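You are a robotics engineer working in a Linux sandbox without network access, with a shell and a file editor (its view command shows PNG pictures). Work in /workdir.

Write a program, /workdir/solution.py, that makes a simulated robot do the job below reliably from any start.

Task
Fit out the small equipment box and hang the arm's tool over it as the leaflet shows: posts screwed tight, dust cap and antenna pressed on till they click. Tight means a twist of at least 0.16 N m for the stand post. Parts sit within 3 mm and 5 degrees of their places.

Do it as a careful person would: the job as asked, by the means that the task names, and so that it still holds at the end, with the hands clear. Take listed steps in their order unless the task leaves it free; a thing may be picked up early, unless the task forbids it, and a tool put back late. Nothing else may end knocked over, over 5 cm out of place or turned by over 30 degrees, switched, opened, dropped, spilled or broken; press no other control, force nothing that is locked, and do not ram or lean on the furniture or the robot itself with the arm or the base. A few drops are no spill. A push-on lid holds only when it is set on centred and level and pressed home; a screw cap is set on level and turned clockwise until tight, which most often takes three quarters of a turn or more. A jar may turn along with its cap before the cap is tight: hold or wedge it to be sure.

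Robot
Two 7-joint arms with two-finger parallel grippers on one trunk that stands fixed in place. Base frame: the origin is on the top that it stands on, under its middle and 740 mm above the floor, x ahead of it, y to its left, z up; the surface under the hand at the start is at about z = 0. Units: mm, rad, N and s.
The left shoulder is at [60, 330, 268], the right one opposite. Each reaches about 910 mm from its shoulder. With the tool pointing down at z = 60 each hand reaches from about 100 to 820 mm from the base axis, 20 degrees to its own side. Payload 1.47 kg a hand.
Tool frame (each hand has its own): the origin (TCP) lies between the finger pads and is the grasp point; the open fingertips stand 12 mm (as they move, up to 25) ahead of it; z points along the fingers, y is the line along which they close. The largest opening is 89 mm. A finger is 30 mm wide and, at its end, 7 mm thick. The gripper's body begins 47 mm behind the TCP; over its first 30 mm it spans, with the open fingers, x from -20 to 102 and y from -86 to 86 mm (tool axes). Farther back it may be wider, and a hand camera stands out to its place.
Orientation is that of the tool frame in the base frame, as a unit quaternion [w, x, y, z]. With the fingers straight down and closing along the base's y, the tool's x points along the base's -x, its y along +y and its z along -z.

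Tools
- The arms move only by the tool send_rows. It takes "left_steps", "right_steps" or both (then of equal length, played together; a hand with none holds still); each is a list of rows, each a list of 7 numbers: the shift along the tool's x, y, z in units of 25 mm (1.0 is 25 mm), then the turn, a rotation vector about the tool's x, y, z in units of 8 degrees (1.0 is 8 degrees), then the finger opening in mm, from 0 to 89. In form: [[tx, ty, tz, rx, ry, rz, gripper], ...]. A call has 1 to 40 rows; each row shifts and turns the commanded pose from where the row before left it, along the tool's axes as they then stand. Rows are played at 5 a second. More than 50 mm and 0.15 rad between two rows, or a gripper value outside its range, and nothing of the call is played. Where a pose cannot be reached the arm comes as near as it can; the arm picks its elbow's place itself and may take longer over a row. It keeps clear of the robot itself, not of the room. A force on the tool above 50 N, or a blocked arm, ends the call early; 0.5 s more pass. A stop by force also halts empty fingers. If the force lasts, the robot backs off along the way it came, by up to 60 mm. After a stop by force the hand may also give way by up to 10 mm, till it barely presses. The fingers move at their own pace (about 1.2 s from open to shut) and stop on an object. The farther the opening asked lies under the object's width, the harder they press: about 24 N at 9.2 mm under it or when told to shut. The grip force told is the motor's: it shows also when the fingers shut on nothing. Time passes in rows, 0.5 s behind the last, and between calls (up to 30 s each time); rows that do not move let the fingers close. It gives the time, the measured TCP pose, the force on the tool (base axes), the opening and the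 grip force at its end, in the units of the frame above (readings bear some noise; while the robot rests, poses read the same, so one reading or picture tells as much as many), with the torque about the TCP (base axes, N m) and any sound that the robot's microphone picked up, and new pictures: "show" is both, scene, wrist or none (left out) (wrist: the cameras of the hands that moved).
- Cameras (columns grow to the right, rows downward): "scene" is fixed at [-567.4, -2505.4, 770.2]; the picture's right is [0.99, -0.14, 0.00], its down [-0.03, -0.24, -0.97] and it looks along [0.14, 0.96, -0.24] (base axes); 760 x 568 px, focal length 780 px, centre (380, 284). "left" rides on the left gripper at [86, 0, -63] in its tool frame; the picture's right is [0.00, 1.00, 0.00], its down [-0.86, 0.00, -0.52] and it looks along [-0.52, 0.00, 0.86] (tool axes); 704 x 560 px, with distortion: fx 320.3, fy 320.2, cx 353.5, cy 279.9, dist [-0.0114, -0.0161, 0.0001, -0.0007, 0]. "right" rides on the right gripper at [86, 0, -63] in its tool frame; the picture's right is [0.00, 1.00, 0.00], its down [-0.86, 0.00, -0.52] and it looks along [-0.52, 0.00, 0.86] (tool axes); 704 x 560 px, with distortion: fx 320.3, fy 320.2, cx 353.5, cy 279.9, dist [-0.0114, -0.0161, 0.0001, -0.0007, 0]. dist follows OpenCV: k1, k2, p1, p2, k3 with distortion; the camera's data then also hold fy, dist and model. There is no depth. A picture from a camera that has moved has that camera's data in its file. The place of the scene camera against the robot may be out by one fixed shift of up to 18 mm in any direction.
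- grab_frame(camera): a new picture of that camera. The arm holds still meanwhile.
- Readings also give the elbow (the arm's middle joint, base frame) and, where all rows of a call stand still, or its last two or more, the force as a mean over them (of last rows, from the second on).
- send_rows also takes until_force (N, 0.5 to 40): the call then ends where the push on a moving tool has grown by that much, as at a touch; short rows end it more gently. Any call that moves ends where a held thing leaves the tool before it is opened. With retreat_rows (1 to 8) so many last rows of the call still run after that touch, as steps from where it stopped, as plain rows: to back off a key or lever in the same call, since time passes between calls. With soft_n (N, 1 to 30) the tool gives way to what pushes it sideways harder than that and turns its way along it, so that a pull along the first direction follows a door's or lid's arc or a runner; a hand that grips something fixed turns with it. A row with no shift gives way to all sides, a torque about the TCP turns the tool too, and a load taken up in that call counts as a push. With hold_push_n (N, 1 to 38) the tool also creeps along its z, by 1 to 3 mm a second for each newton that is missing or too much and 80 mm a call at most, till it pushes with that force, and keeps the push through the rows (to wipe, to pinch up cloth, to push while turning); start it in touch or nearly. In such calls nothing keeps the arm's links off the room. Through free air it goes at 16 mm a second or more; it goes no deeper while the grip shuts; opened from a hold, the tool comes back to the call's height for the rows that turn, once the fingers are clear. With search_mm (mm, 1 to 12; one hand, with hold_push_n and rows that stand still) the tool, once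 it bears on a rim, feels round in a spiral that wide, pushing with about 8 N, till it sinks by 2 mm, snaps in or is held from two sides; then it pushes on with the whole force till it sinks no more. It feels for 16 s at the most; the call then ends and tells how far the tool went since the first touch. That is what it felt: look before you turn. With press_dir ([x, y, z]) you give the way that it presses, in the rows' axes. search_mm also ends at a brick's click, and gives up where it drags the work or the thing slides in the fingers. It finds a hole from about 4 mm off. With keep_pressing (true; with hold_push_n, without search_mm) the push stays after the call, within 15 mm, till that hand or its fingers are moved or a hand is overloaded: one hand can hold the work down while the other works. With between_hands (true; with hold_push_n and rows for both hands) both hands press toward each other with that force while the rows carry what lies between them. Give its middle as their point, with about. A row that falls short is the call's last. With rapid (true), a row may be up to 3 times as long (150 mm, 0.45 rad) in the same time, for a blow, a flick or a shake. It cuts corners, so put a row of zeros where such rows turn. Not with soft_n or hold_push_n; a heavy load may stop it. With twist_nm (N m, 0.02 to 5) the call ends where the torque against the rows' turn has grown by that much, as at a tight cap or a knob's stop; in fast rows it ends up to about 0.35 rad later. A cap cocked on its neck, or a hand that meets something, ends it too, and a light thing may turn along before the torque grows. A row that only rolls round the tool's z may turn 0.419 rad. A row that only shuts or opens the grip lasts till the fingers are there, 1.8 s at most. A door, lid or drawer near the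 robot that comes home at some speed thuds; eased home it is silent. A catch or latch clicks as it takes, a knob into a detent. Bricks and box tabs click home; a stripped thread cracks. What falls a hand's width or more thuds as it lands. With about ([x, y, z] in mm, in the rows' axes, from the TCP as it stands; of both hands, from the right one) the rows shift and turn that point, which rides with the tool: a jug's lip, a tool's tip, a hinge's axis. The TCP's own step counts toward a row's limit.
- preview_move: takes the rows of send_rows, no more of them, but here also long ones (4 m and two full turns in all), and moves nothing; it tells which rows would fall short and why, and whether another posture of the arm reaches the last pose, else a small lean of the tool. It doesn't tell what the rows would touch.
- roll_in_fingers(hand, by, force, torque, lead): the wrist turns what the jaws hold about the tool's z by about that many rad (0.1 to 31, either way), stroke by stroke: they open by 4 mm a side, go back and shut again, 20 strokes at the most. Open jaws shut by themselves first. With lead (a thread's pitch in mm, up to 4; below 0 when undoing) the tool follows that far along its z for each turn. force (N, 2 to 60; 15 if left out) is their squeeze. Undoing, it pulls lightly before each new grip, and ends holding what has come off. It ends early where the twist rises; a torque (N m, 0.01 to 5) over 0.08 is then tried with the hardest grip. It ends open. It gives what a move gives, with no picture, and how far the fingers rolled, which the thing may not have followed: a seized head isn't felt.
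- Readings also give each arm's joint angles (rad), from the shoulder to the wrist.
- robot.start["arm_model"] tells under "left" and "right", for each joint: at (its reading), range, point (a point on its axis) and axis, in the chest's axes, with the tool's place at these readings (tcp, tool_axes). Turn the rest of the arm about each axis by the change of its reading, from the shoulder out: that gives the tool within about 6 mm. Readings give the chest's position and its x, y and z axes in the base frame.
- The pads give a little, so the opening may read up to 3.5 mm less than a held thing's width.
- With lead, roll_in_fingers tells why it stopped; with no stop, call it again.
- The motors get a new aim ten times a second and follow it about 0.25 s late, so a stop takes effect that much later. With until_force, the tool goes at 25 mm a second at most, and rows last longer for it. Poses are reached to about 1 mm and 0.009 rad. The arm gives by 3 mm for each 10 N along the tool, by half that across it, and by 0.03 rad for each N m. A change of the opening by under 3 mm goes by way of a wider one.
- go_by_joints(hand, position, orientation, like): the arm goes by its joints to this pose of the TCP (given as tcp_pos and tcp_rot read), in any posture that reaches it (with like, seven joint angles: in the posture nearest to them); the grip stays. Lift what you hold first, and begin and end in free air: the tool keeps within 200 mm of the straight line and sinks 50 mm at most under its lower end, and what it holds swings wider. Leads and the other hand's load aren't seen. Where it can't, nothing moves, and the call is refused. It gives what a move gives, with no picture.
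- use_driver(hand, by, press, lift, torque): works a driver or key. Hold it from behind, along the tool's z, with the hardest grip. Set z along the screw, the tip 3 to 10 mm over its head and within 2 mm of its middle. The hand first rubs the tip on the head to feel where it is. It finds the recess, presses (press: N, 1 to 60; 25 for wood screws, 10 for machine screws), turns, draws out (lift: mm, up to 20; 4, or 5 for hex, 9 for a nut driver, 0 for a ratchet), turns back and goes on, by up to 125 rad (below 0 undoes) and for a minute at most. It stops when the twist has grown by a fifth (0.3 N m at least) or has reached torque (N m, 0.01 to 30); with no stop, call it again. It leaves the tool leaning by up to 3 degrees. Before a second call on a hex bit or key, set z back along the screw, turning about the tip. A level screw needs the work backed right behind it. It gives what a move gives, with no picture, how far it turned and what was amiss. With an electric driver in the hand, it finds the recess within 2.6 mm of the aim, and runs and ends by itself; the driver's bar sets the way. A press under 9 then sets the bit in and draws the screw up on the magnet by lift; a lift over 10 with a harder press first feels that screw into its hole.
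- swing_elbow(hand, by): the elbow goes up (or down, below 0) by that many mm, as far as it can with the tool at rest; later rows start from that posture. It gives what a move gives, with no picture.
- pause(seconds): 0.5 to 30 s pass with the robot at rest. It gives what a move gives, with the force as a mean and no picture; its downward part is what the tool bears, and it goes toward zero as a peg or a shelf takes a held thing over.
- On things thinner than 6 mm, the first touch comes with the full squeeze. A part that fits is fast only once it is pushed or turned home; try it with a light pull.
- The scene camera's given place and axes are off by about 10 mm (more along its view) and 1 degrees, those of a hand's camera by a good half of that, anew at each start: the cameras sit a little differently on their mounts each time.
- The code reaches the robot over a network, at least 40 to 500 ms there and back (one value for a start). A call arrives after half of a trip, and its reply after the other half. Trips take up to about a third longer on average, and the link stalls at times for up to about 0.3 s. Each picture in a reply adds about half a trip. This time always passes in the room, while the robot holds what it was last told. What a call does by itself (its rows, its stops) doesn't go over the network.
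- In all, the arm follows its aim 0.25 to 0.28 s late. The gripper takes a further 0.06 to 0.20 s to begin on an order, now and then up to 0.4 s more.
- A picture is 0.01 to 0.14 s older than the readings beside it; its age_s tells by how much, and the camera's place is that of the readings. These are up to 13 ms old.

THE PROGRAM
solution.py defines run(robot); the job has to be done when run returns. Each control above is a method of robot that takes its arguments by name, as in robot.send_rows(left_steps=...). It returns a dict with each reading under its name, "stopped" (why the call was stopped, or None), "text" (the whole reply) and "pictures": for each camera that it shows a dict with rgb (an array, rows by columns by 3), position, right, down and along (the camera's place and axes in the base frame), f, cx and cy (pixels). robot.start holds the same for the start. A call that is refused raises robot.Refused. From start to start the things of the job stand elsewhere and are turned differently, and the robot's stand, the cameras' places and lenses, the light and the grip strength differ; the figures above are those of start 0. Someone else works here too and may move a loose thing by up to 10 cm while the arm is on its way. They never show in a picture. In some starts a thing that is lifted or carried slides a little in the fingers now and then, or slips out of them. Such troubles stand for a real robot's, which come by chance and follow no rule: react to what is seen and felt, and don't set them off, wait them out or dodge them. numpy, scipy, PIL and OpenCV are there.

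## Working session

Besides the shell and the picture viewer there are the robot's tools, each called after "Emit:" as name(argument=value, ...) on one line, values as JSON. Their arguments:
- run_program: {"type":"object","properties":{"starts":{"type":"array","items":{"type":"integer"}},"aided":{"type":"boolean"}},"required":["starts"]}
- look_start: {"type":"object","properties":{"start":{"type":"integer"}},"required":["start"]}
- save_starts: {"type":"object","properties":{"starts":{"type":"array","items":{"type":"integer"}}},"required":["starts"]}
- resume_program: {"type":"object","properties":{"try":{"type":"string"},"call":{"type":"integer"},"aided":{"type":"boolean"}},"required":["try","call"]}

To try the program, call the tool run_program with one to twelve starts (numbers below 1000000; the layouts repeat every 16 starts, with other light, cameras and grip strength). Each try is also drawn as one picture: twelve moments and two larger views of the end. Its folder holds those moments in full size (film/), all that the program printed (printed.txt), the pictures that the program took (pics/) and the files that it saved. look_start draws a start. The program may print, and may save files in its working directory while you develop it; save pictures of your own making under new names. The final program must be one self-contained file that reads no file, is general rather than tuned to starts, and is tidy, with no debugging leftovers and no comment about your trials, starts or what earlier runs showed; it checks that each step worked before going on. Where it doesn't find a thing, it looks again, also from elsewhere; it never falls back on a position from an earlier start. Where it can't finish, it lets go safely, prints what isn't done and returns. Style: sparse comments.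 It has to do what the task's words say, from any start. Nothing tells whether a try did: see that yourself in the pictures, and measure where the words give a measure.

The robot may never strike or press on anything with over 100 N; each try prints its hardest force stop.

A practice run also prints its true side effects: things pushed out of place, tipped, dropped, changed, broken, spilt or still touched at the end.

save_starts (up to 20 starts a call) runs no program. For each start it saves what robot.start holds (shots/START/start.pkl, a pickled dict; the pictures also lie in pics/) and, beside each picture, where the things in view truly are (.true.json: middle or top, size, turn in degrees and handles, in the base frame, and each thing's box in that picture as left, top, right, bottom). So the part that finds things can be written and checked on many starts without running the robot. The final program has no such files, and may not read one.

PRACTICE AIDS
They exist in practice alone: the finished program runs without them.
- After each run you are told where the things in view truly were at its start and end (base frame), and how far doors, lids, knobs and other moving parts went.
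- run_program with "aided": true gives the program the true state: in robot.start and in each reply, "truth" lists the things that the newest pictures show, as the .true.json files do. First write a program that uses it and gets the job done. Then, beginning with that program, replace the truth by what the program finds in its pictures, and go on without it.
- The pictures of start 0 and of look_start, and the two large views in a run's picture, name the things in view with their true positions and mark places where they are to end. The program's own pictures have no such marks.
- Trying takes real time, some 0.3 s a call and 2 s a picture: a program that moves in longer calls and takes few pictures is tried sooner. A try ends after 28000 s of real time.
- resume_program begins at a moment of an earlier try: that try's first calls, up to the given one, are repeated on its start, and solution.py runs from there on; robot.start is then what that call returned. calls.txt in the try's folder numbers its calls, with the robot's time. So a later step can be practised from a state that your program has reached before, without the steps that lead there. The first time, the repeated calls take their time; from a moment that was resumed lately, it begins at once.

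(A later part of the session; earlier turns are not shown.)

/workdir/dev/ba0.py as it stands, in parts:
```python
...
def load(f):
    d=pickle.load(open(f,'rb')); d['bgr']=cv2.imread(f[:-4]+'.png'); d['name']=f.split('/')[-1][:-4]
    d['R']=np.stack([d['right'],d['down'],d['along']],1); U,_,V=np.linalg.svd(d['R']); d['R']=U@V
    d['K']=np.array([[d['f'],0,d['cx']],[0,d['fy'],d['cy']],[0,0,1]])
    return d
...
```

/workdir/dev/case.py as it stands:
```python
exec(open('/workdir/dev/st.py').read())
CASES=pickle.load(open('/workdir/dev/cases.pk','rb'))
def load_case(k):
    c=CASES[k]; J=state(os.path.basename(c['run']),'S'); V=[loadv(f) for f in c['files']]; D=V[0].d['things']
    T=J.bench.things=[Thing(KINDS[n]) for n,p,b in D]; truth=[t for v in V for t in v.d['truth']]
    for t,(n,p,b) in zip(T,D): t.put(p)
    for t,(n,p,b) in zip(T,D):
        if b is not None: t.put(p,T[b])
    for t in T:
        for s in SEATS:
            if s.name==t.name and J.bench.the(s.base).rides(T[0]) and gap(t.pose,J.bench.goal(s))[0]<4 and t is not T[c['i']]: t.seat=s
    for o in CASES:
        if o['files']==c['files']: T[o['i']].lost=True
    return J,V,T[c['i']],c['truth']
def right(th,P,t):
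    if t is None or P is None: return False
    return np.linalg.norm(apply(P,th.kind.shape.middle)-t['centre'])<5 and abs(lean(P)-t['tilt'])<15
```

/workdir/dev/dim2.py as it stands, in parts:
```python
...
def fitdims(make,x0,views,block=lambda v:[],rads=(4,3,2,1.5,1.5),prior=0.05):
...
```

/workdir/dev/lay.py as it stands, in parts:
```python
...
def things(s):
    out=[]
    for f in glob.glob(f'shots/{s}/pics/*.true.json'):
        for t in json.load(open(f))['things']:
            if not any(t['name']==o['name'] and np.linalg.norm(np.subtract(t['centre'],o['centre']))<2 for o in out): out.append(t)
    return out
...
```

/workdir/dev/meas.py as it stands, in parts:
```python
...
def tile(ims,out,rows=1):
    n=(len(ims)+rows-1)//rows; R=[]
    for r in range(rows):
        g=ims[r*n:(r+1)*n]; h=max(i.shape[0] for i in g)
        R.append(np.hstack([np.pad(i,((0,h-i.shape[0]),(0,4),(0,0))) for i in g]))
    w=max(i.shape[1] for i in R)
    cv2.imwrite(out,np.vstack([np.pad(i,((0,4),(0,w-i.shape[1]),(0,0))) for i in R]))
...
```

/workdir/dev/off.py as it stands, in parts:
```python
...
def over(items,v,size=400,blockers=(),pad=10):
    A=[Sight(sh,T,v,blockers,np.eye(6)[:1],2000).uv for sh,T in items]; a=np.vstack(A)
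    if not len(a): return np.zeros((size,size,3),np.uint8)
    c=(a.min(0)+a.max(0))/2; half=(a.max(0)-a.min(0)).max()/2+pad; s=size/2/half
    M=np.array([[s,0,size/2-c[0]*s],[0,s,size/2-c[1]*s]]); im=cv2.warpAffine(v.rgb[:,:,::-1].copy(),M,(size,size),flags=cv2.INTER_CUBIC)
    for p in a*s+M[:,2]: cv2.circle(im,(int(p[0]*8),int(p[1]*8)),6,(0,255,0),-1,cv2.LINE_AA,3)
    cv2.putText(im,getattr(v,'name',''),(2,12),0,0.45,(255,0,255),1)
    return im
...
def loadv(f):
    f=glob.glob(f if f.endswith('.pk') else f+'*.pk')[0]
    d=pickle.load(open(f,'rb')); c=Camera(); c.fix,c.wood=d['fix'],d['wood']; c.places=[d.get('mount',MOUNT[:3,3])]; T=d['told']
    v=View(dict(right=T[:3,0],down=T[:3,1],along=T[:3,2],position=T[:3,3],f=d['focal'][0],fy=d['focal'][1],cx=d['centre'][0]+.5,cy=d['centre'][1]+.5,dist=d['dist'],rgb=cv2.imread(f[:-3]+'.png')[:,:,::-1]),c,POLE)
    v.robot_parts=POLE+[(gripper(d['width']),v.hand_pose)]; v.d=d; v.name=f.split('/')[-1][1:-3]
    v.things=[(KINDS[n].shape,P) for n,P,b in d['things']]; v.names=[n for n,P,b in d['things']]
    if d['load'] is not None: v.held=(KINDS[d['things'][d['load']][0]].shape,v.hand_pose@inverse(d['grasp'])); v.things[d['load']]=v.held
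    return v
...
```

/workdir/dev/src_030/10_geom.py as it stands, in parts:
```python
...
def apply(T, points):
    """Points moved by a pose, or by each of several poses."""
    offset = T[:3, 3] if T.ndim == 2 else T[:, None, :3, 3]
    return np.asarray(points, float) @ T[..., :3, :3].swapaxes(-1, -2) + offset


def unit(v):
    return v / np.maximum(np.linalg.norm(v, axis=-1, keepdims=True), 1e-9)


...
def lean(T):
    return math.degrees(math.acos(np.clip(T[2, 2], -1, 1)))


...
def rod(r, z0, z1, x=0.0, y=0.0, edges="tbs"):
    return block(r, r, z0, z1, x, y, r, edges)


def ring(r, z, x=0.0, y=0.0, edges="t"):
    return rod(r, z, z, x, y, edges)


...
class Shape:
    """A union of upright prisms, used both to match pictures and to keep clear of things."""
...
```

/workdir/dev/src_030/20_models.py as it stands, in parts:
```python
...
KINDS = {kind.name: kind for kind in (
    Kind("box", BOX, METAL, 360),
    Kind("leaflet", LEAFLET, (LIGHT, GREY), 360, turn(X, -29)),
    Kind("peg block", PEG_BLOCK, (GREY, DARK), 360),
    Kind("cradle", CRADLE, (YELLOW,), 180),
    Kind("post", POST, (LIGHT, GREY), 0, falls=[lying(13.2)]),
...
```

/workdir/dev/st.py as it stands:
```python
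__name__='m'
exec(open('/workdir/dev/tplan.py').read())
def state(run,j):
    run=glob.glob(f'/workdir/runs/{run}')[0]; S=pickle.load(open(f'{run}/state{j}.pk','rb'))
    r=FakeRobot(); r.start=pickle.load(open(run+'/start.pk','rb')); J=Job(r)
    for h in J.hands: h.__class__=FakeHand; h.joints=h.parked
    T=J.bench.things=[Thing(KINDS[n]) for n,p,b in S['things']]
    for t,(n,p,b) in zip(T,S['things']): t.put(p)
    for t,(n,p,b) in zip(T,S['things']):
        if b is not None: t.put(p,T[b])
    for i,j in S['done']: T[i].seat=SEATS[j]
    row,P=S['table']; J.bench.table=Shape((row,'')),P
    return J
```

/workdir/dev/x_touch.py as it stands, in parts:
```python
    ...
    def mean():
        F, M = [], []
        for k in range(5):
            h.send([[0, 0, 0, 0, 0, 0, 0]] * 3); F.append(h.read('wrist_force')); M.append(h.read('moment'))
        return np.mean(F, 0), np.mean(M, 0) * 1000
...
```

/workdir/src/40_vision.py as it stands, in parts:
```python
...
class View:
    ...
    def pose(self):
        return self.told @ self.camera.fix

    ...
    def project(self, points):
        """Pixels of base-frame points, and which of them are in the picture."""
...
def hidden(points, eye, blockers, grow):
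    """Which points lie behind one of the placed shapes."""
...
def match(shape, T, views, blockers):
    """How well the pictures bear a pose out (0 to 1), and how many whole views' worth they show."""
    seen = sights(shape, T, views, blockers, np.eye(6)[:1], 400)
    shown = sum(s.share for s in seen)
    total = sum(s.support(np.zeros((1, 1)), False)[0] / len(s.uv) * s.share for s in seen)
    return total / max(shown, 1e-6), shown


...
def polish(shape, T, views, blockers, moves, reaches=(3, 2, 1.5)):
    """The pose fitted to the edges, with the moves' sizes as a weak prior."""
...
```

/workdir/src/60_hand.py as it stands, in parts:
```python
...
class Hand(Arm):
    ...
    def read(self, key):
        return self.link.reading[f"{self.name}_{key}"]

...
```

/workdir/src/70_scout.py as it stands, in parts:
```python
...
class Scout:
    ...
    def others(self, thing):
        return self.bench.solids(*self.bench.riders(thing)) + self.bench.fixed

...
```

```bash
cd /workdir; export OMP_NUM_THREADS=1 OPENBLAS_NUM_THREADS=1; while pgrep -f feat.py >/dev/null; do sleep 5; done; cat > /tmp/a.py <<'E'
exec(open('/workdir/dev/off.py').read())
C=pickle.load(open('/workdir/dev/cases.pk','rb')); F={**pickle.load(open('/tmp/feat0.pk','rb')),**pickle.load(open('/tmp/feat1.pk','rb'))}
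def d(l): return '-' if l is None else f"{l['score']:.2f} r{l['room']:.0f} ax{' '.join(f'{100*a:.0f}' for a in l['axes'])} p{100*l['like']:.0f}/{100*l['wood']:.0f} sh{sum(p[1] for p in l['per']):.1f}"
for k in sorted(F):
    L=F[k]; c=C[k]; b=lambda M: max(M,key=lambda l:l['score'],default=None)
    t,f,g=b([l for l in L if l['ok']]),b([l for l in L if not l['ok']]),b([l for l in L if not l['ok'] and abs(l['room'])<3.5])
    if (t and f['score']<t['score']-.2) or (not c['truth'] and f['score']<.33): continue
    print(k,c['name'][:4],c['truth'] and c['truth']['tilt'],'| T',d(t),'| F',d(f),'| Fp',d(g) if g is not f else 'same')
import collections
R=collections.defaultdict(list)
for k in F:
    t=max([l for l in F[k] if l['ok']],key=lambda l:l['score'],default=None)
    if t: R[C[k]['name']].append((t['score'],t['room'],t['axes'].min(),t['like'],t['wood']))
for n in R: print(n,len(R[n]),np.min(R[n],0),np.max(R[n],0))
E
python /tmp/a.py
```

```text
1 tool 180 | T 0.67 r-0 ax71 67 69 p98/2 sh4.8 | F 0.48 r-0 ax53 47 52 p96/4 sh4.9 | Fp same
2 post 105 | T 0.55 r0 ax63 57 30 p95/4 sh5.0 | F 0.57 r-13 ax78 71 15 p98/0 sh2.2 | Fp 0.50 r0 ax55 51 32 p95/5 sh5.0
3 post 0 | T 0.54 r-0 ax53 58 47 p83/17 sh4.6 | F 0.48 r-13 ax65 58 24 p98/0 sh1.8 | Fp 0.41 r1 ax45 25 14 p93/0 sh4.5
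4 oblo 0 | T 0.71 r1 ax69 74 75 p86/0 sh5.0 | F 0.74 r-17 ax73 77 77 p86/0 sh5.0 | Fp 0.26 r-1 ax27 26 28 p78/7 sh5.0
5 cap 180 | T - | F 0.61 r-8 ax37 68 84 p0/0 sh0.4 | Fp 0.54 r0 ax56 55 53 p73/9 sh3.8
6 brid 0 | T 0.86 r-0 ax86 88 88 p96/0 sh5.0 | F 0.86 r-0 ax85 88 87 p96/0 sh5.0 | Fp same
7 tool 82 | T 0.62 r-2 ax58 64 66 p100/0 sh4.8 | F 0.56 r1 ax51 68 42 p100/0 sh1.0 | Fp same
8 tool 16 | T 0.66 r-2 ax68 67 71 p100/0 sh4.4 | F 0.49 r-25 ax-7 62 51 p100/0 sh2.1 | Fp 0.24 r-0 ax32 20 26 p95/5 sh4.6
9 cap None | T - | F 0.38 r-1 ax27 27 49 p100/0 sh1.0 | Fp same
10 pin 90 | T 0.63 r0 ax62 64 68 p92/0 sh5.0 | F 0.48 r-3 ax56 46 36 p92/0 sh5.0 | Fp same
11 post 0 | T 0.61 r-0 ax63 64 49 p79/21 sh4.5 | F 0.53 r-13 ax70 56 23 p97/0 sh2.0 | Fp 0.35 r3 ax46 44 -0 p100/0 sh1.6
12 post 0 | T 0.61 r-5 ax61 67 40 p100/0 sh2.9 | F 0.65 r-13 ax84 79 31 p100/0 sh1.3 | Fp 0.35 r-1 ax44 27 -6 p96/4 sh2.0
13 oblo 0 | T 0.70 r0 ax67 74 75 p87/0 sh4.9 | F 0.72 r-18 ax68 76 76 p89/0 sh4.9 | Fp 0.33 r0 ax26 35 38 p79/3 sh5.0
14 brid 0 | T 0.83 r0 ax83 86 86 p94/0 sh4.6 | F 0.83 r-0 ax81 85 85 p92/0 sh4.4 | Fp same
15 post 36 | T 0.48 r0 ax52 46 36 p91/9 sh4.8 | F 0.67 r-15 ax81 78 31 p100/0 sh0.7 | Fp 0.22 r-3 ax18 27 12 p100/0 sh1.6
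16 post 36 | T 0.50 r-0 ax47 55 41 p97/3 sh3.9 | F 0.65 r-7 ax86 85 -21 p100/0 sh0.4 | Fp 0.62 r-2 ax88 87 -49 p100/0 sh0.4
17 post 36 | T 0.44 r-2 ax45 45 36 p92/8 sh3.7 | F 0.66 r-14 ax87 86 -49 p100/0 sh0.4 | Fp 0.62 r-1 ax86 81 -32 p100/0 sh0.4
18 oblo 0 | T 0.65 r0 ax65 67 69 p84/0 sh4.5 | F 0.66 r-18 ax65 69 69 p83/0 sh4.4 | Fp 0.31 r-3 ax17 17 40 p78/0 sh4.6
19 post 36 | T - | F 0.56 r-14 ax69 64 27 p100/0 sh2.6 | Fp 0.35 r0 ax13 48 0 p74/22 sh1.0
20 ante 0 | T 0.60 r-0 ax62 62 35 p98/0 sh4.6 | F 0.56 r-5 ax68 63 12 p0/1 sh3.5 | Fp 0.19 r-0 ax11 27 -0 p42/0 sh4.4
21 post 36 | T 0.52 r-2 ax50 57 52 p98/2 sh2.3 | F 0.65 r-10 ax89 87 -25 p100/0 sh0.4 | Fp 0.64 r-2 ax77 74 14 p100/0 sh0.6
22 cap 180 | T 0.80 r-0 ax81 81 83 p89/3 sh5.0 | F 0.64 r-0 ax64 65 69 p91/3 sh5.0 | Fp same
23 post 90 | T - | F 0.68 r-9 ax72 69 -2 p99/1 sh0.9 | Fp 0.67 r-1 ax81 67 2 p99/1 sh1.0
24 post 90 | T - | F 0.67 r-12 ax88 87 30 p100/0 sh0.3 | Fp 0.64 r-3 ax87 85 -24 p100/0 sh0.4
25 post 90 | T - | F 0.65 r-1 ax83 81 -22 p96/4 sh1.2 | Fp same
26 roun 140 | T 0.71 r-2 ax70 72 76 p96/0 sh4.8 | F 0.58 r-0 ax61 53 68 p96/0 sh4.8 | Fp same
27 post None | T - | F 0.60 r-4 ax73 38 38 p100/0 sh1.0 | Fp 0.42 r-0 ax49 44 34 p100/0 sh1.0
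28 oblo 0 | T 0.69 r0 ax66 72 74 p87/0 sh5.0 | F 0.71 r-18 ax68 75 75 p88/0 sh5.0 | Fp 0.29 r0 ax2 46 35 p79/2 sh5.0
29 pin 90 | T 0.50 r1 ax46 52 62 p89/0 sh5.0 | F 0.47 r-13 ax45 57 47 p94/0 sh1.2 | Fp 0.44 r-0 ax39 44 55 p90/6 sh5.0
30 post None | T - | F 0.56 r-11 ax73 57 36 p100/0 sh0.5 | Fp 0.40 r2 ax49 49 25 p100/0 sh1.0
32 post None | T - | F 0.66 r4 ax89 87 -11 p100/0 sh0.3 | Fp 0.66 r-2 ax88 86 -10 p100/0 sh0.4
33 cap 90 | T 0.64 r-0 ax71 64 62 p89/3 sh5.0 | F 0.58 r-3 ax56 60 60 p87/3 sh5.0 | Fp same
34 post 90 | T - | F 0.70 r-2 ax88 86 -14 p100/0 sh0.5 | Fp same
35 post 90 | T - | F 0.66 r-10 ax88 79 23 p100/0 sh0.4 | Fp 0.64 r1 ax87 82 -13 p100/0 sh0.4
36 post 90 | T - | F 0.66 r-10 ax91 90 -41 p100/0 sh0.4 | Fp 0.64 r-3 ax90 89 -30 p100/0 sh0.4
37 post 90 | T 0.42 r-3 ax46 42 36 p98/2 sh3.8 | F 0.70 r-2 ax86 85 43 p100/0 sh0.5 | Fp same
38 post None | T - | F 0.66 r-7 ax88 85 14 p100/0 sh0.4 | Fp 0.65 r-3 ax87 84 1 p100/0 sh0.4
39 post 0 | T 0.53 r-0 ax55 54 46 p91/8 sh4.9 | F 0.70 r-19 ax85 80 13 p100/0 sh1.2 | Fp 0.68 r3 ax83 79 25 p100/0 sh0.7
40 oblo 0 | T 0.65 r0 ax62 68 71 p88/0 sh5.0 | F 0.67 r-18 ax64 71 71 p87/0 sh5.0 | Fp 0.28 r-1 ax13 29 38 p80/2 sh5.0
41 oblo 139 | T 0.73 r-2 ax66 77 79 p100/0 sh4.6 | F 0.59 r0 ax45 64 72 p99/1 sh4.6 | Fp same
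43 pin 90 | T 0.58 r1 ax60 59 57 p90/1 sh4.0 | F 0.42 r1 ax39 43 48 p88/6 sh4.2 | Fp same
44 ante 93 | T 0.59 r-2 ax63 63 50 p66/0 sh4.5 | F 0.49 r-3 ax55 48 30 p81/0 sh4.7 | Fp same
45 cap 180 | T 0.84 r-0 ax85 86 89 p94/1 sh5.0 | F 0.72 r1 ax72 73 80 p95/1 sh5.0 | Fp same
46 pin 90 | T 0.61 r0 ax59 67 68 p94/0 sh4.0 | F 0.44 r-9 ax51 40 43 p93/2 sh4.0 | Fp 0.07 r0 ax11 12 0 p0/4 sh3.4
47 post 90 | T 0.59 r-0 ax67 59 37 p99/0 sh4.6 | F 0.69 r-16 ax84 76 13 p100/0 sh0.7 | Fp 0.50 r-0 ax56 50 34 p99/0 sh4.6
48 roun 0 | T 0.75 r1 ax75 77 80 p89/1 sh5.0 | F 0.79 r-19 ax80 80 82 p90/0 sh5.0 | Fp 0.32 r2 ax29 37 26 p84/6 sh5.0
49 roun None | T - | F 0.43 r-29 ax30 72 21 p0/0 sh0.6 | Fp 0.17 r-3 ax3 4 26 p0/0 sh2.0
50 roun None | T - | F 0.50 r-22 ax74 68 59 p0/0 sh0.3 | Fp 0.24 r-2 ax4 12 39 p0/3 sh2.8
51 cap 0 | T 0.76 r-0 ax77 79 82 p100/0 sh5.0 | F 0.85 r-1 ax84 88 89 p100/0 sh5.0 | Fp same
53 pin None | T - | F 0.42 r20 ax69 69 67 p0/100 sh0.2 | Fp 0.00 r0 ax0 0 0 p0/0 sh0.0
54 roun 90 | T 0.59 r-0 ax62 63 60 p95/0 sh3.0 | F 0.61 r-1 ax63 67 62 p94/0 sh3.0 | Fp same
56 pin 90 | T 0.61 r1 ax63 65 61 p89/0 sh5.0 | F 0.61 r-3 ax70 59 56 p95/0 sh2.6 | Fp same
57 post 90 | T 0.50 r-2 ax54 56 40 p99/1 sh5.0 | F 0.64 r-11 ax88 77 15 p100/0 sh0.4 | Fp 0.61 r0 ax86 69 29 p100/0 sh0.4
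58 post 90 | T - | F 0.73 r-8 ax86 83 27 p100/0 sh0.8 | Fp 0.62 r-1 ax81 82 14 p100/0 sh0.4
59 post 90 | T - | F 0.74 r-6 ax86 84 37 p100/0 sh0.8 | Fp 0.72 r-0 ax85 82 41 p100/0 sh0.7
60 post 90 | T - | F 0.65 r-6 ax88 81 51 p100/0 sh0.5 | Fp 0.63 r-3 ax88 86 -23 p100/0 sh0.4
61 post 90 | T - | F 0.67 r-6 ax84 76 72 p100/0 sh0.5 | Fp 0.65 r-3 ax75 75 -11 p86/14 sh1.0
62 post 90 | T - | F 0.65 r-4 ax88 87 -20 p100/0 sh0.4 | Fp 0.58 r-2 ax88 84 18 p100/0 sh0.2
63 post 90 | T - | F 0.65 r-3 ax89 86 17 p100/0 sh0.3 | Fp same
64 roun 0 | T 0.76 r0 ax80 75 81 p88/2 sh5.0 | F 0.80 r-19 ax80 82 83 p88/1 sh5.0 | Fp 0.24 r-3 ax21 27 27 p83/4 sh5.0
65 post 90 | T - | F 0.71 r-8 ax86 82 65 p100/0 sh0.7 | Fp 0.68 r-2 ax84 83 58 p99/0 sh0.8
66 post 90 | T - | F 0.51 r-9 ax63 46 14 p87/0 sh2.7 | Fp 0.48 r-1 ax55 54 25 p100/0 sh4.4
67 ante 0 | T 0.53 r-0 ax60 52 37 p96/0 sh4.9 | F 0.54 r8 ax58 60 39 p0/0 sh4.0 | Fp 0.43 r-2 ax55 18 9 p15/5 sh4.2
68 cap None | T - | F 0.43 r-11 ax44 54 54 p0/0 sh0.5 | Fp 0.35 r-1 ax1 2 56 p0/0 sh1.0
69 post 90 | T - | F 0.59 r-9 ax78 58 20 p100/0 sh0.4 | Fp 0.47 r1 ax21 66 10 p100/0 sh1.0
70 ante 0 | T 0.58 r-0 ax74 31 21 p67/1 sh0.7 | F 0.68 r1 ax78 71 70 p66/7 sh0.7 | Fp same
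71 cap 180 | T 0.82 r0 ax83 85 86 p91/4 sh5.0 | F 0.70 r1 ax70 71 75 p92/3 sh5.0 | Fp same
72 pin 90 | T 0.66 r-8 ax67 71 71 p98/0 sh1.5 | F 0.54 r-7 ax57 62 58 p97/0 sh1.5 | Fp 0.32 r-1 ax22 34 65 p92/4 sh3.1
73 post 60 | T 0.51 r-4 ax53 53 44 p99/1 sh4.8 | F 0.70 r-16 ax87 79 24 p100/0 sh0.6 | Fp 0.64 r-3 ax87 73 41 p100/0 sh0.4
74 post 60 | T - | F 0.66 r-5 ax88 83 6 p100/0 sh0.4 | Fp 0.38 r1 ax50 43 -14 p100/0 sh1.3
75 post None | T - | F 0.66 r-10 ax86 82 18 p100/0 sh0.4 | Fp 0.60 r-1 ax89 81 1 p100/0 sh0.3
76 roun 0 | T 0.74 r1 ax75 75 78 p88/2 sh5.0 | F 0.76 r-19 ax78 78 79 p88/2 sh5.0 | Fp 0.05 r-2 ax4 7 5 p0/0 sh3.9
77 post None | T - | F 0.65 r-7 ax85 85 77 p100/0 sh0.3 | Fp 0.64 r3 ax84 82 4 p100/0 sh0.4
78 oblo 0 | T 0.67 r-0 ax66 70 72 p76/2 sh5.0 | F 0.70 r-18 ax70 73 74 p76/2 sh5.0 | Fp 0.24 r0 ax24 25 23 p73/4 sh5.0
79 pin None | T - | F 0.65 r-11 ax66 74 74 p100/0 sh1.3 | Fp 0.22 r1 ax21 19 30 p28/1 sh3.3
80 post None | T - | F 0.69 r-8 ax89 87 32 p100/0 sh0.4 | Fp 0.61 r-3 ax79 75 24 p100/0 sh0.4
81 ante 0 | T 0.65 r-0 ax65 70 52 p97/0 sh5.0 | F 0.54 r-13 ax72 78 -12 p74/0 sh0.7 | Fp 0.34 r-1 ax41 36 6 p48/1 sh4.7
82 pin None | T - | F 0.71 r-8 ax76 88 88 p65/0 sh0.8 | Fp 0.30 r-3 ax41 26 41 p74/0 sh2.0
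83 post 90 | T 0.56 r-0 ax63 62 33 p100/0 sh5.0 | F 0.60 r-12 ax87 86 25 p100/0 sh0.2 | Fp 0.51 r-2 ax56 58 34 p100/0 sh4.9
84 post 90 | T 0.52 r-3 ax55 55 48 p100/0 sh5.0 | F 0.59 r-13 ax80 74 24 p98/0 sh1.3 | Fp 0.43 r-1 ax45 48 38 p99/1 sh5.0
85 post 90 | T 0.48 r-4 ax51 56 39 p100/0 sh5.0 | F 0.45 r-4 ax48 50 38 p99/0 sh5.0 | Fp 0.42 r-1 ax53 49 -12 p99/1 sh2.3
86 roun 0 | T 0.72 r0 ax75 72 76 p87/1 sh4.9 | F 0.75 r-19 ax76 76 76 p87/2 sh4.9 | Fp 0.31 r-3 ax28 34 28 p79/9 sh5.0
87 ante 0 | T 0.71 r-0 ax71 75 59 p98/0 sh5.0 | F 0.57 r30 ax67 69 31 p54/0 sh1.0 | Fp 0.15 r-2 ax11 13 39 p0/17 sh4.0
88 cap 0 | T 0.72 r0 ax73 75 75 p100/0 sh5.0 | F 0.86 r-1 ax86 88 91 p100/0 sh5.0 | Fp same
89 brid 0 | T 0.87 r-1 ax86 89 89 p97/0 sh5.0 | F 0.87 r-1 ax85 90 88 p97/0 sh5.0 | Fp same
90 tool 82 | T 0.63 r-2 ax64 65 65 p99/1 sh4.6 | F 0.54 r-28 ax8 72 55 p98/0 sh1.3 | Fp 0.37 r-1 ax-2 56 9 p45/53 sh1.0
93 pin None | T - | F 0.39 r-14 ax45 45 35 p0/0 sh0.8 | Fp 0.10 r-3 ax15 2 27 p0/0 sh3.4
95 post None | T - | F 0.65 r-10 ax86 79 14 p100/0 sh0.4 | Fp 0.63 r1 ax86 78 -6 p100/0 sh0.4
96 pin None | T - | F 0.49 r2 ax55 64 18 p0/0 sh1.3 | Fp same
97 post None | T - | F 0.66 r-6 ax89 87 -11 p100/0 sh0.3 | Fp 0.62 r-3 ax86 84 -3 p100/0 sh0.4
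98 post None | T - | F 0.66 r-9 ax80 82 81 p100/0 sh0.5 | Fp 0.32 r3 ax43 19 7 p100/0 sh0.8
99 ante 0 | T 0.59 r1 ax64 56 59 p91/0 sh4.9 | F 0.65 r-11 ax74 79 18 p0/0 sh1.1 | Fp 0.30 r-1 ax41 34 -17 p0/22 sh3.4
100 post None | T - | F 0.67 r-18 ax90 87 8 p100/0 sh0.3 | Fp 0.64 r-3 ax88 83 1 p100/0 sh0.3
101 cap 0 | T 0.76 r0 ax78 76 79 p100/0 sh5.0 | F 0.87 r-1 ax89 88 91 p100/0 sh5.0 | Fp same
pin 9 [ 0.5  -7.56  0.46  0.8   0.  ] [0.66 1.18 0.67 0.98 0.01]
post 16 [ 0.42 -4.66  0.3   0.79  0.  ] [0.61 0.45 0.5  1.   0.21]
oblong nest 7 [ 0.65 -1.52  0.62  0.76  0.  ] [0.73 0.8  0.69 1.   0.02]
bridge 3 [ 0.83 -0.92  0.83  0.94  0.  ] [0.87 0.12 0.86 0.97 0.  ]
tool 6 [ 0.62 -2.01  0.58  0.98  0.  ] [ 0.67 -0.41  0.67  1.    0.02]
antenna 9 [ 0.53 -1.89  0.21  0.31  0.  ] [0.77 1.17 0.64 0.98 0.01]
cap 7 [ 0.64 -0.48  0.62  0.89  0.  ] [0.84 0.31 0.85 1.   0.04]
round nest 6 [ 0.59 -1.72  0.6   0.87  0.  ] [0.76 0.59 0.75 0.96 0.02]
```

```bash
cd /workdir; export OMP_NUM_THREADS=1 OPENBLAS_NUM_THREADS=1; cat > /tmp/a.py <<'E'
exec(open('/workdir/dev/case.py').read())
ims=[]
for k in (5,23,35,58,44,41,15,73,72,54):
    J,V,th,t=load_case(k); c=np.array(t['centre'])
    O=J.scout.others(th); ring_=c+np.array([[a,b,3] for a in(-15,0,15) for b in (-15,0,15)])
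    v=min([v for v in V if v.project(c)[1]],key=lambda v:hidden(ring_,v.eye,O+v.robot_parts,0).sum()*100+np.linalg.norm(v.eye-c)); uv=v.project(c)[0]; s=1.5
    im=cv2.warpAffine(v.rgb[:,:,::-1].copy(),np.array([[s,0,140-uv[0]*s],[0,s,140-uv[1]*s]]),(280,280),flags=cv2.INTER_CUBIC); cv2.putText(im,str(k),(2,14),0,.5,(255,0,255),1); ims.append(im)
for r,n in ((71,'076'),(71,'077'),(71,'069'),(71,'070'),(79,'074')):
    v=loadv(f'/workdir/runs/030_start{r}/v{n}'); it=v.things[v.names.index('cap')]; ims.append(over([it],v,280))
tile(ims,rows=3)
E
python /tmp/a.py
```

```text
(no output)
```

View /workdir/pics/m.png

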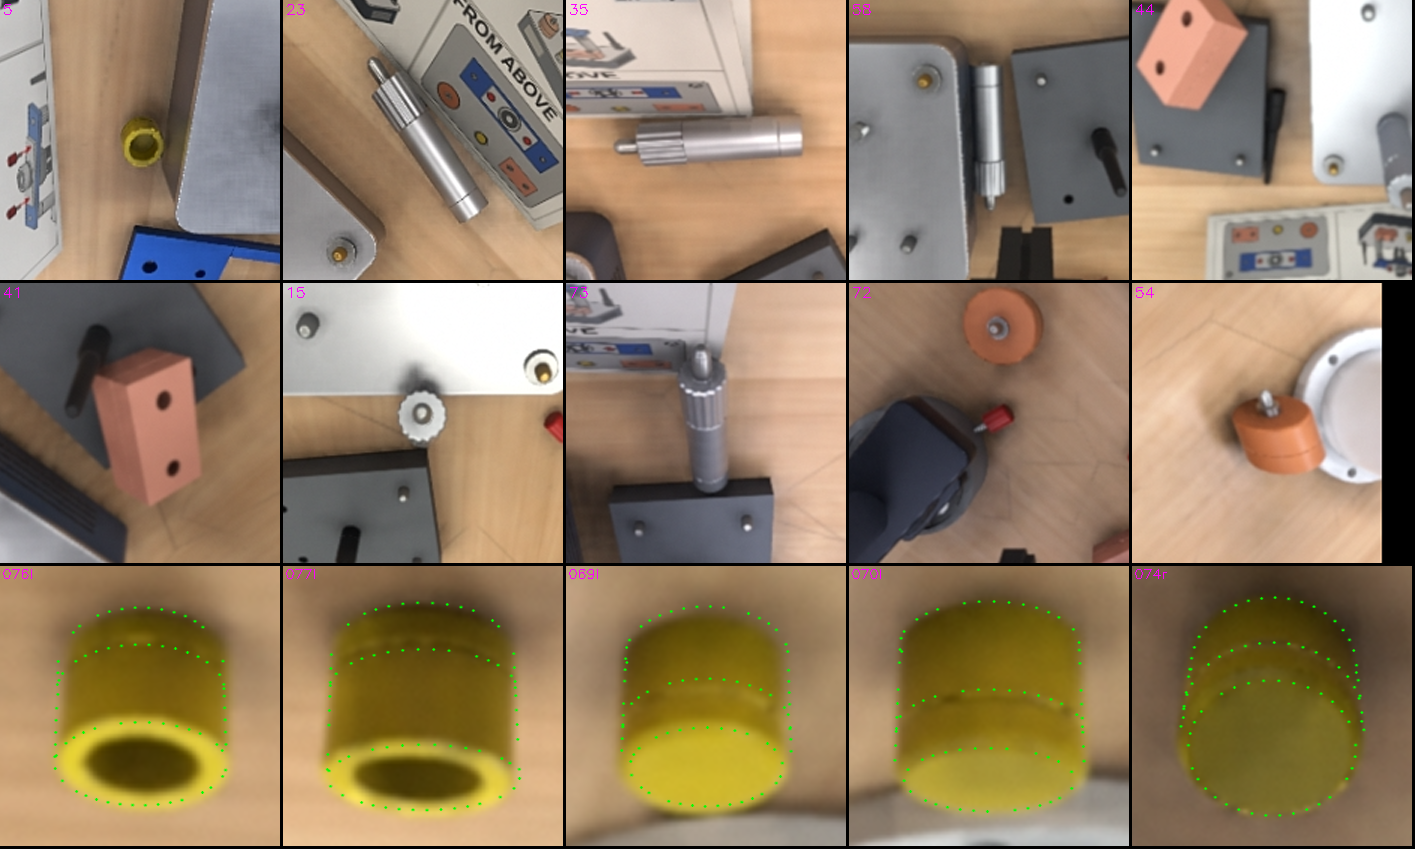

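```bash
cd /workdir; export OMP_NUM_THREADS=1 OPENBLAS_NUM_THREADS=1; sed -n 12,60p dev/dim2.py; cat dev/dim3.py | head -30
```

```text
    for rad in rads:
        obs=[]
        for v in views:
            a,n,S=model_pts(mk(x,v),v,block)
            if len(a)<5: obs.append(None); continue
            off,w=np.hstack([s.offsets(rad) for s in S if len(s.uv)]); k=w>0.3
            obs.append(((a+n*off[:,None])[k],n[k]) if k.sum() else None)
        def res(x):
            out=[]
            for v,ob in zip(views,obs):
                if ob is None: continue
                o,n=ob; a,m,_=model_pts(mk(x,v),v,block); d=np.linalg.norm(o[:,None]-a[None],axis=2)+8*(1-np.abs(n@m.T)); j=d.argmin(1)
                out.append(np.clip(((o-a[j])*m[j]).sum(1)*np.sign((m[j]*n).sum(1)),-6,6))
            return np.concatenate(out+[(x-xs)*prior])
        r=res(x); J=np.stack([(res(x+0.02*e)-r)/0.02 for e in np.eye(len(x))],1); bad=np.abs(J).max(1)>25
        dx=0*x
        for it in range(5):
            w=1/(1+((r+J@dx)/(0.3*rad))**2)*~bad; dx=-np.linalg.solve(J.T@(J*w[:,None]),J.T@(w*r))
        x=x+dx
    print({k:round(float(a),2) for k,a in zip(names,x)},'med',np.median(abs(res(x))).round(2))
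    return lambda v: mk(x,v)
def runviews(run,a=0,b=999):
    return [loadv(f) for f in sorted(glob.glob(f'/workdir/runs/{run}*/v*.pk')) if a<=int(f.split('/')[-1][1:4])<=b]
exec(open('/workdir/dev/dim2.py').read())
import io,contextlib,copy
R=[runviews(r) for r in ('015_start1','017_start1','017_start2')]
def close(name,most=220):
    out=[]
    for V in R:
        for i,v in enumerate(V):
            for k,n in enumerate(v.names):
                if n==name and v.things[k][1] is not None:
                    sh,T=v.things[k]; m=apply(T,sh.middle)
                    tr=[t for t in v.d['truth'] or [] if t['name'].endswith(name) and np.linalg.norm(t['centre']-m)<1.9 and abs(t['tilt']-lean(T))<2]
                    if tr and np.linalg.norm(m-v.eye)<most and v.project(m)[1]:
                        w=copy.copy(v); w.T=T; w.others=[t for j,t in enumerate(v.things) if j!=k and t[1] is not None]
                        if match(sh,T,[w],w.others)[1]>.3: out.append(w)
    out.sort(key=lambda v:np.linalg.norm(v.T[:3,3]-v.eye)); return out[:14]
def run(name,make,x0):
    V=close(name); x=dict(x0); print(name,len(V),[round(float(match(KINDS[name].shape,v.T,[v],v.others)[0]),2) for v in V])
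    for it in range(3):
        sh=make(**x)
        for v in V:
            r=unit(apply(v.T,sh.middle)-v.eye); a=unit(np.cross(r,v.pose[:3,0])); b=np.cross(r,a)
            v.T=polish(sh,v.T,[v],v.others,np.c_[[a,b],np.zeros((2,3))]*.4)
        f=io.StringIO()
        with contextlib.redirect_stdout(f): mk=fitdims(lambda v,**k:[(make(**k),v.T)],x,V,lambda v:v.others,rads=(3-it/2,1.5),prior=.3)
        s=f.getvalue(); x=eval(s[:s.index('}')+1])
    print(s,[round(float(match(make(**x),v.T,[v],v.others)[0]),2) for v in V])
    return [over(mk(v),v,260,v.others,pad=12) for v in (V[0],V[len(V)//2],V[-1])]
```

```bash
cd /workdir; export OMP_NUM_THREADS=1 OPENBLAS_NUM_THREADS=1; cat > dev/dim4.py <<'E'
exec(open('/workdir/dev/dim2.py').read())
import io,contextlib,copy
ALL=[(f,pickle.load(open(f,'rb'))) for f in sorted(glob.glob('/workdir/runs/02[78]*/v*.pk')+glob.glob('/workdir/runs/030*/v*.pk'))]
def close(name,lo,hi,most=200,n=24):
    out=[]
    for f,d in ALL:
        for k,(m,T,b) in enumerate(d['things']):
            if m!=name or T is None or d['load']==k or not lo<=lean(T)<=hi: continue
            c=apply(T,KINDS[m].shape.middle)
            if np.linalg.norm(c-d['told'][:3,3])<most and any(t['name'].endswith(name) and np.linalg.norm(t['centre']-c)<1.5 and abs(t['tilt']-lean(T))<4.5 for t in d['truth'] or []): out.append((f,k))
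    np.random.default_rng(0).shuffle(out); V=[]
    for f,k in out:
        v=loadv(f); sh,v.T=v.things[k]; v.others=[t for j,t in enumerate(v.things) if j!=k and t[1] is not None]
        if match(sh,v.T,[v],v.others)[1]>.6: V.append(v)
        if len(V)>=n: break
    return V
def run(name,make,x0,lo=0,hi=3):
    V=close(name,lo,hi); x=dict(x0); print(name,len(V),np.mean([match(KINDS[name].shape,v.T,[v],v.others)[0] for v in V]).round(2))
    for it in range(3):
        sh=make(**x)
        for v in V:
            r=unit(apply(v.T,sh.middle)-v.eye); a=unit(np.cross(r,v.pose[:3,0])); b=np.cross(r,a)
            v.T=polish(sh,v.T,[v],v.others,np.c_[[a,b],np.zeros((2,3))]*.4)
        f=io.StringIO()
        with contextlib.redirect_stdout(f): mk=fitdims(lambda v,**k:[(make(**k),v.T)],x,V,lambda v:v.others,rads=(3-it/2,1.5),prior=.3)
        s=f.getvalue(); x=eval(s[:s.index('}')+1])
    print(s,np.mean([match(make(**x),v.T,[v],v.others)[0] for v in V]).round(2))
    return [over(mk(v),v,330,v.others,pad=8) for v in (V[0],V[-1])]
E
cat > /tmp/a.py <<'E'
exec(open('/workdir/dev/dim4.py').read())
cap=lambda r,rt,h,ri:Shape(rod(r,0,h-1,edges="bs"),rod(rt,h-1,h,edges="t"),ring(r,12.7,edges="f"),ring(ri,0),step=2)
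ims=run('cap',cap,dict(r=12.4,rt=11.8,h=20,ri=8.4))+run('cap',cap,dict(r=12.4,rt=11.8,h=20,ri=8.4),170,180)
ant=lambda r,r2,r3,h:Shape(rod(r,0,38,edges="bs"),rod(r2,38,70,edges="s"),rod(r3,70,99,edges="s"),rod(3.3,99,h,edges="t"))
ims+=run('antenna',ant,dict(r=7.7,r2=5,r3=4.5,h=101.5))
post=lambda r,r2,r3,h:Shape(rod(r,0,75.6,edges="bs"),rod(r2,75.6,h,edges="ts"),rod(r3,h,119,edges="s"),rod(4,119,123,edges=""),ring(2.7,123,edges="f"))
ims+=run('post',post,dict(r=13,r2=13.5,r3=5.4,h=105.6))
tile(ims,rows=2)
E
python /tmp/a.py
```

```text
cap 24 0.55
{'r': 12.36, 'rt': 12.4, 'h': 19.14, 'ri': 8.4} med 0.23
 0.73
cap 12 0.63
{'r': 12.38, 'rt': 12.0, 'h': 19.32, 'ri': 8.45} med 0.25
 0.71
antenna 24 0.62
{'r': 7.75, 'r2': 4.81, 'r3': 4.16, 'h': 101.63} med 0.26
 0.72
post 24 0.4
{'r': 12.91, 'r2': 13.31, 'r3': 4.91, 'h': 104.5} med 0.25
 0.57
```

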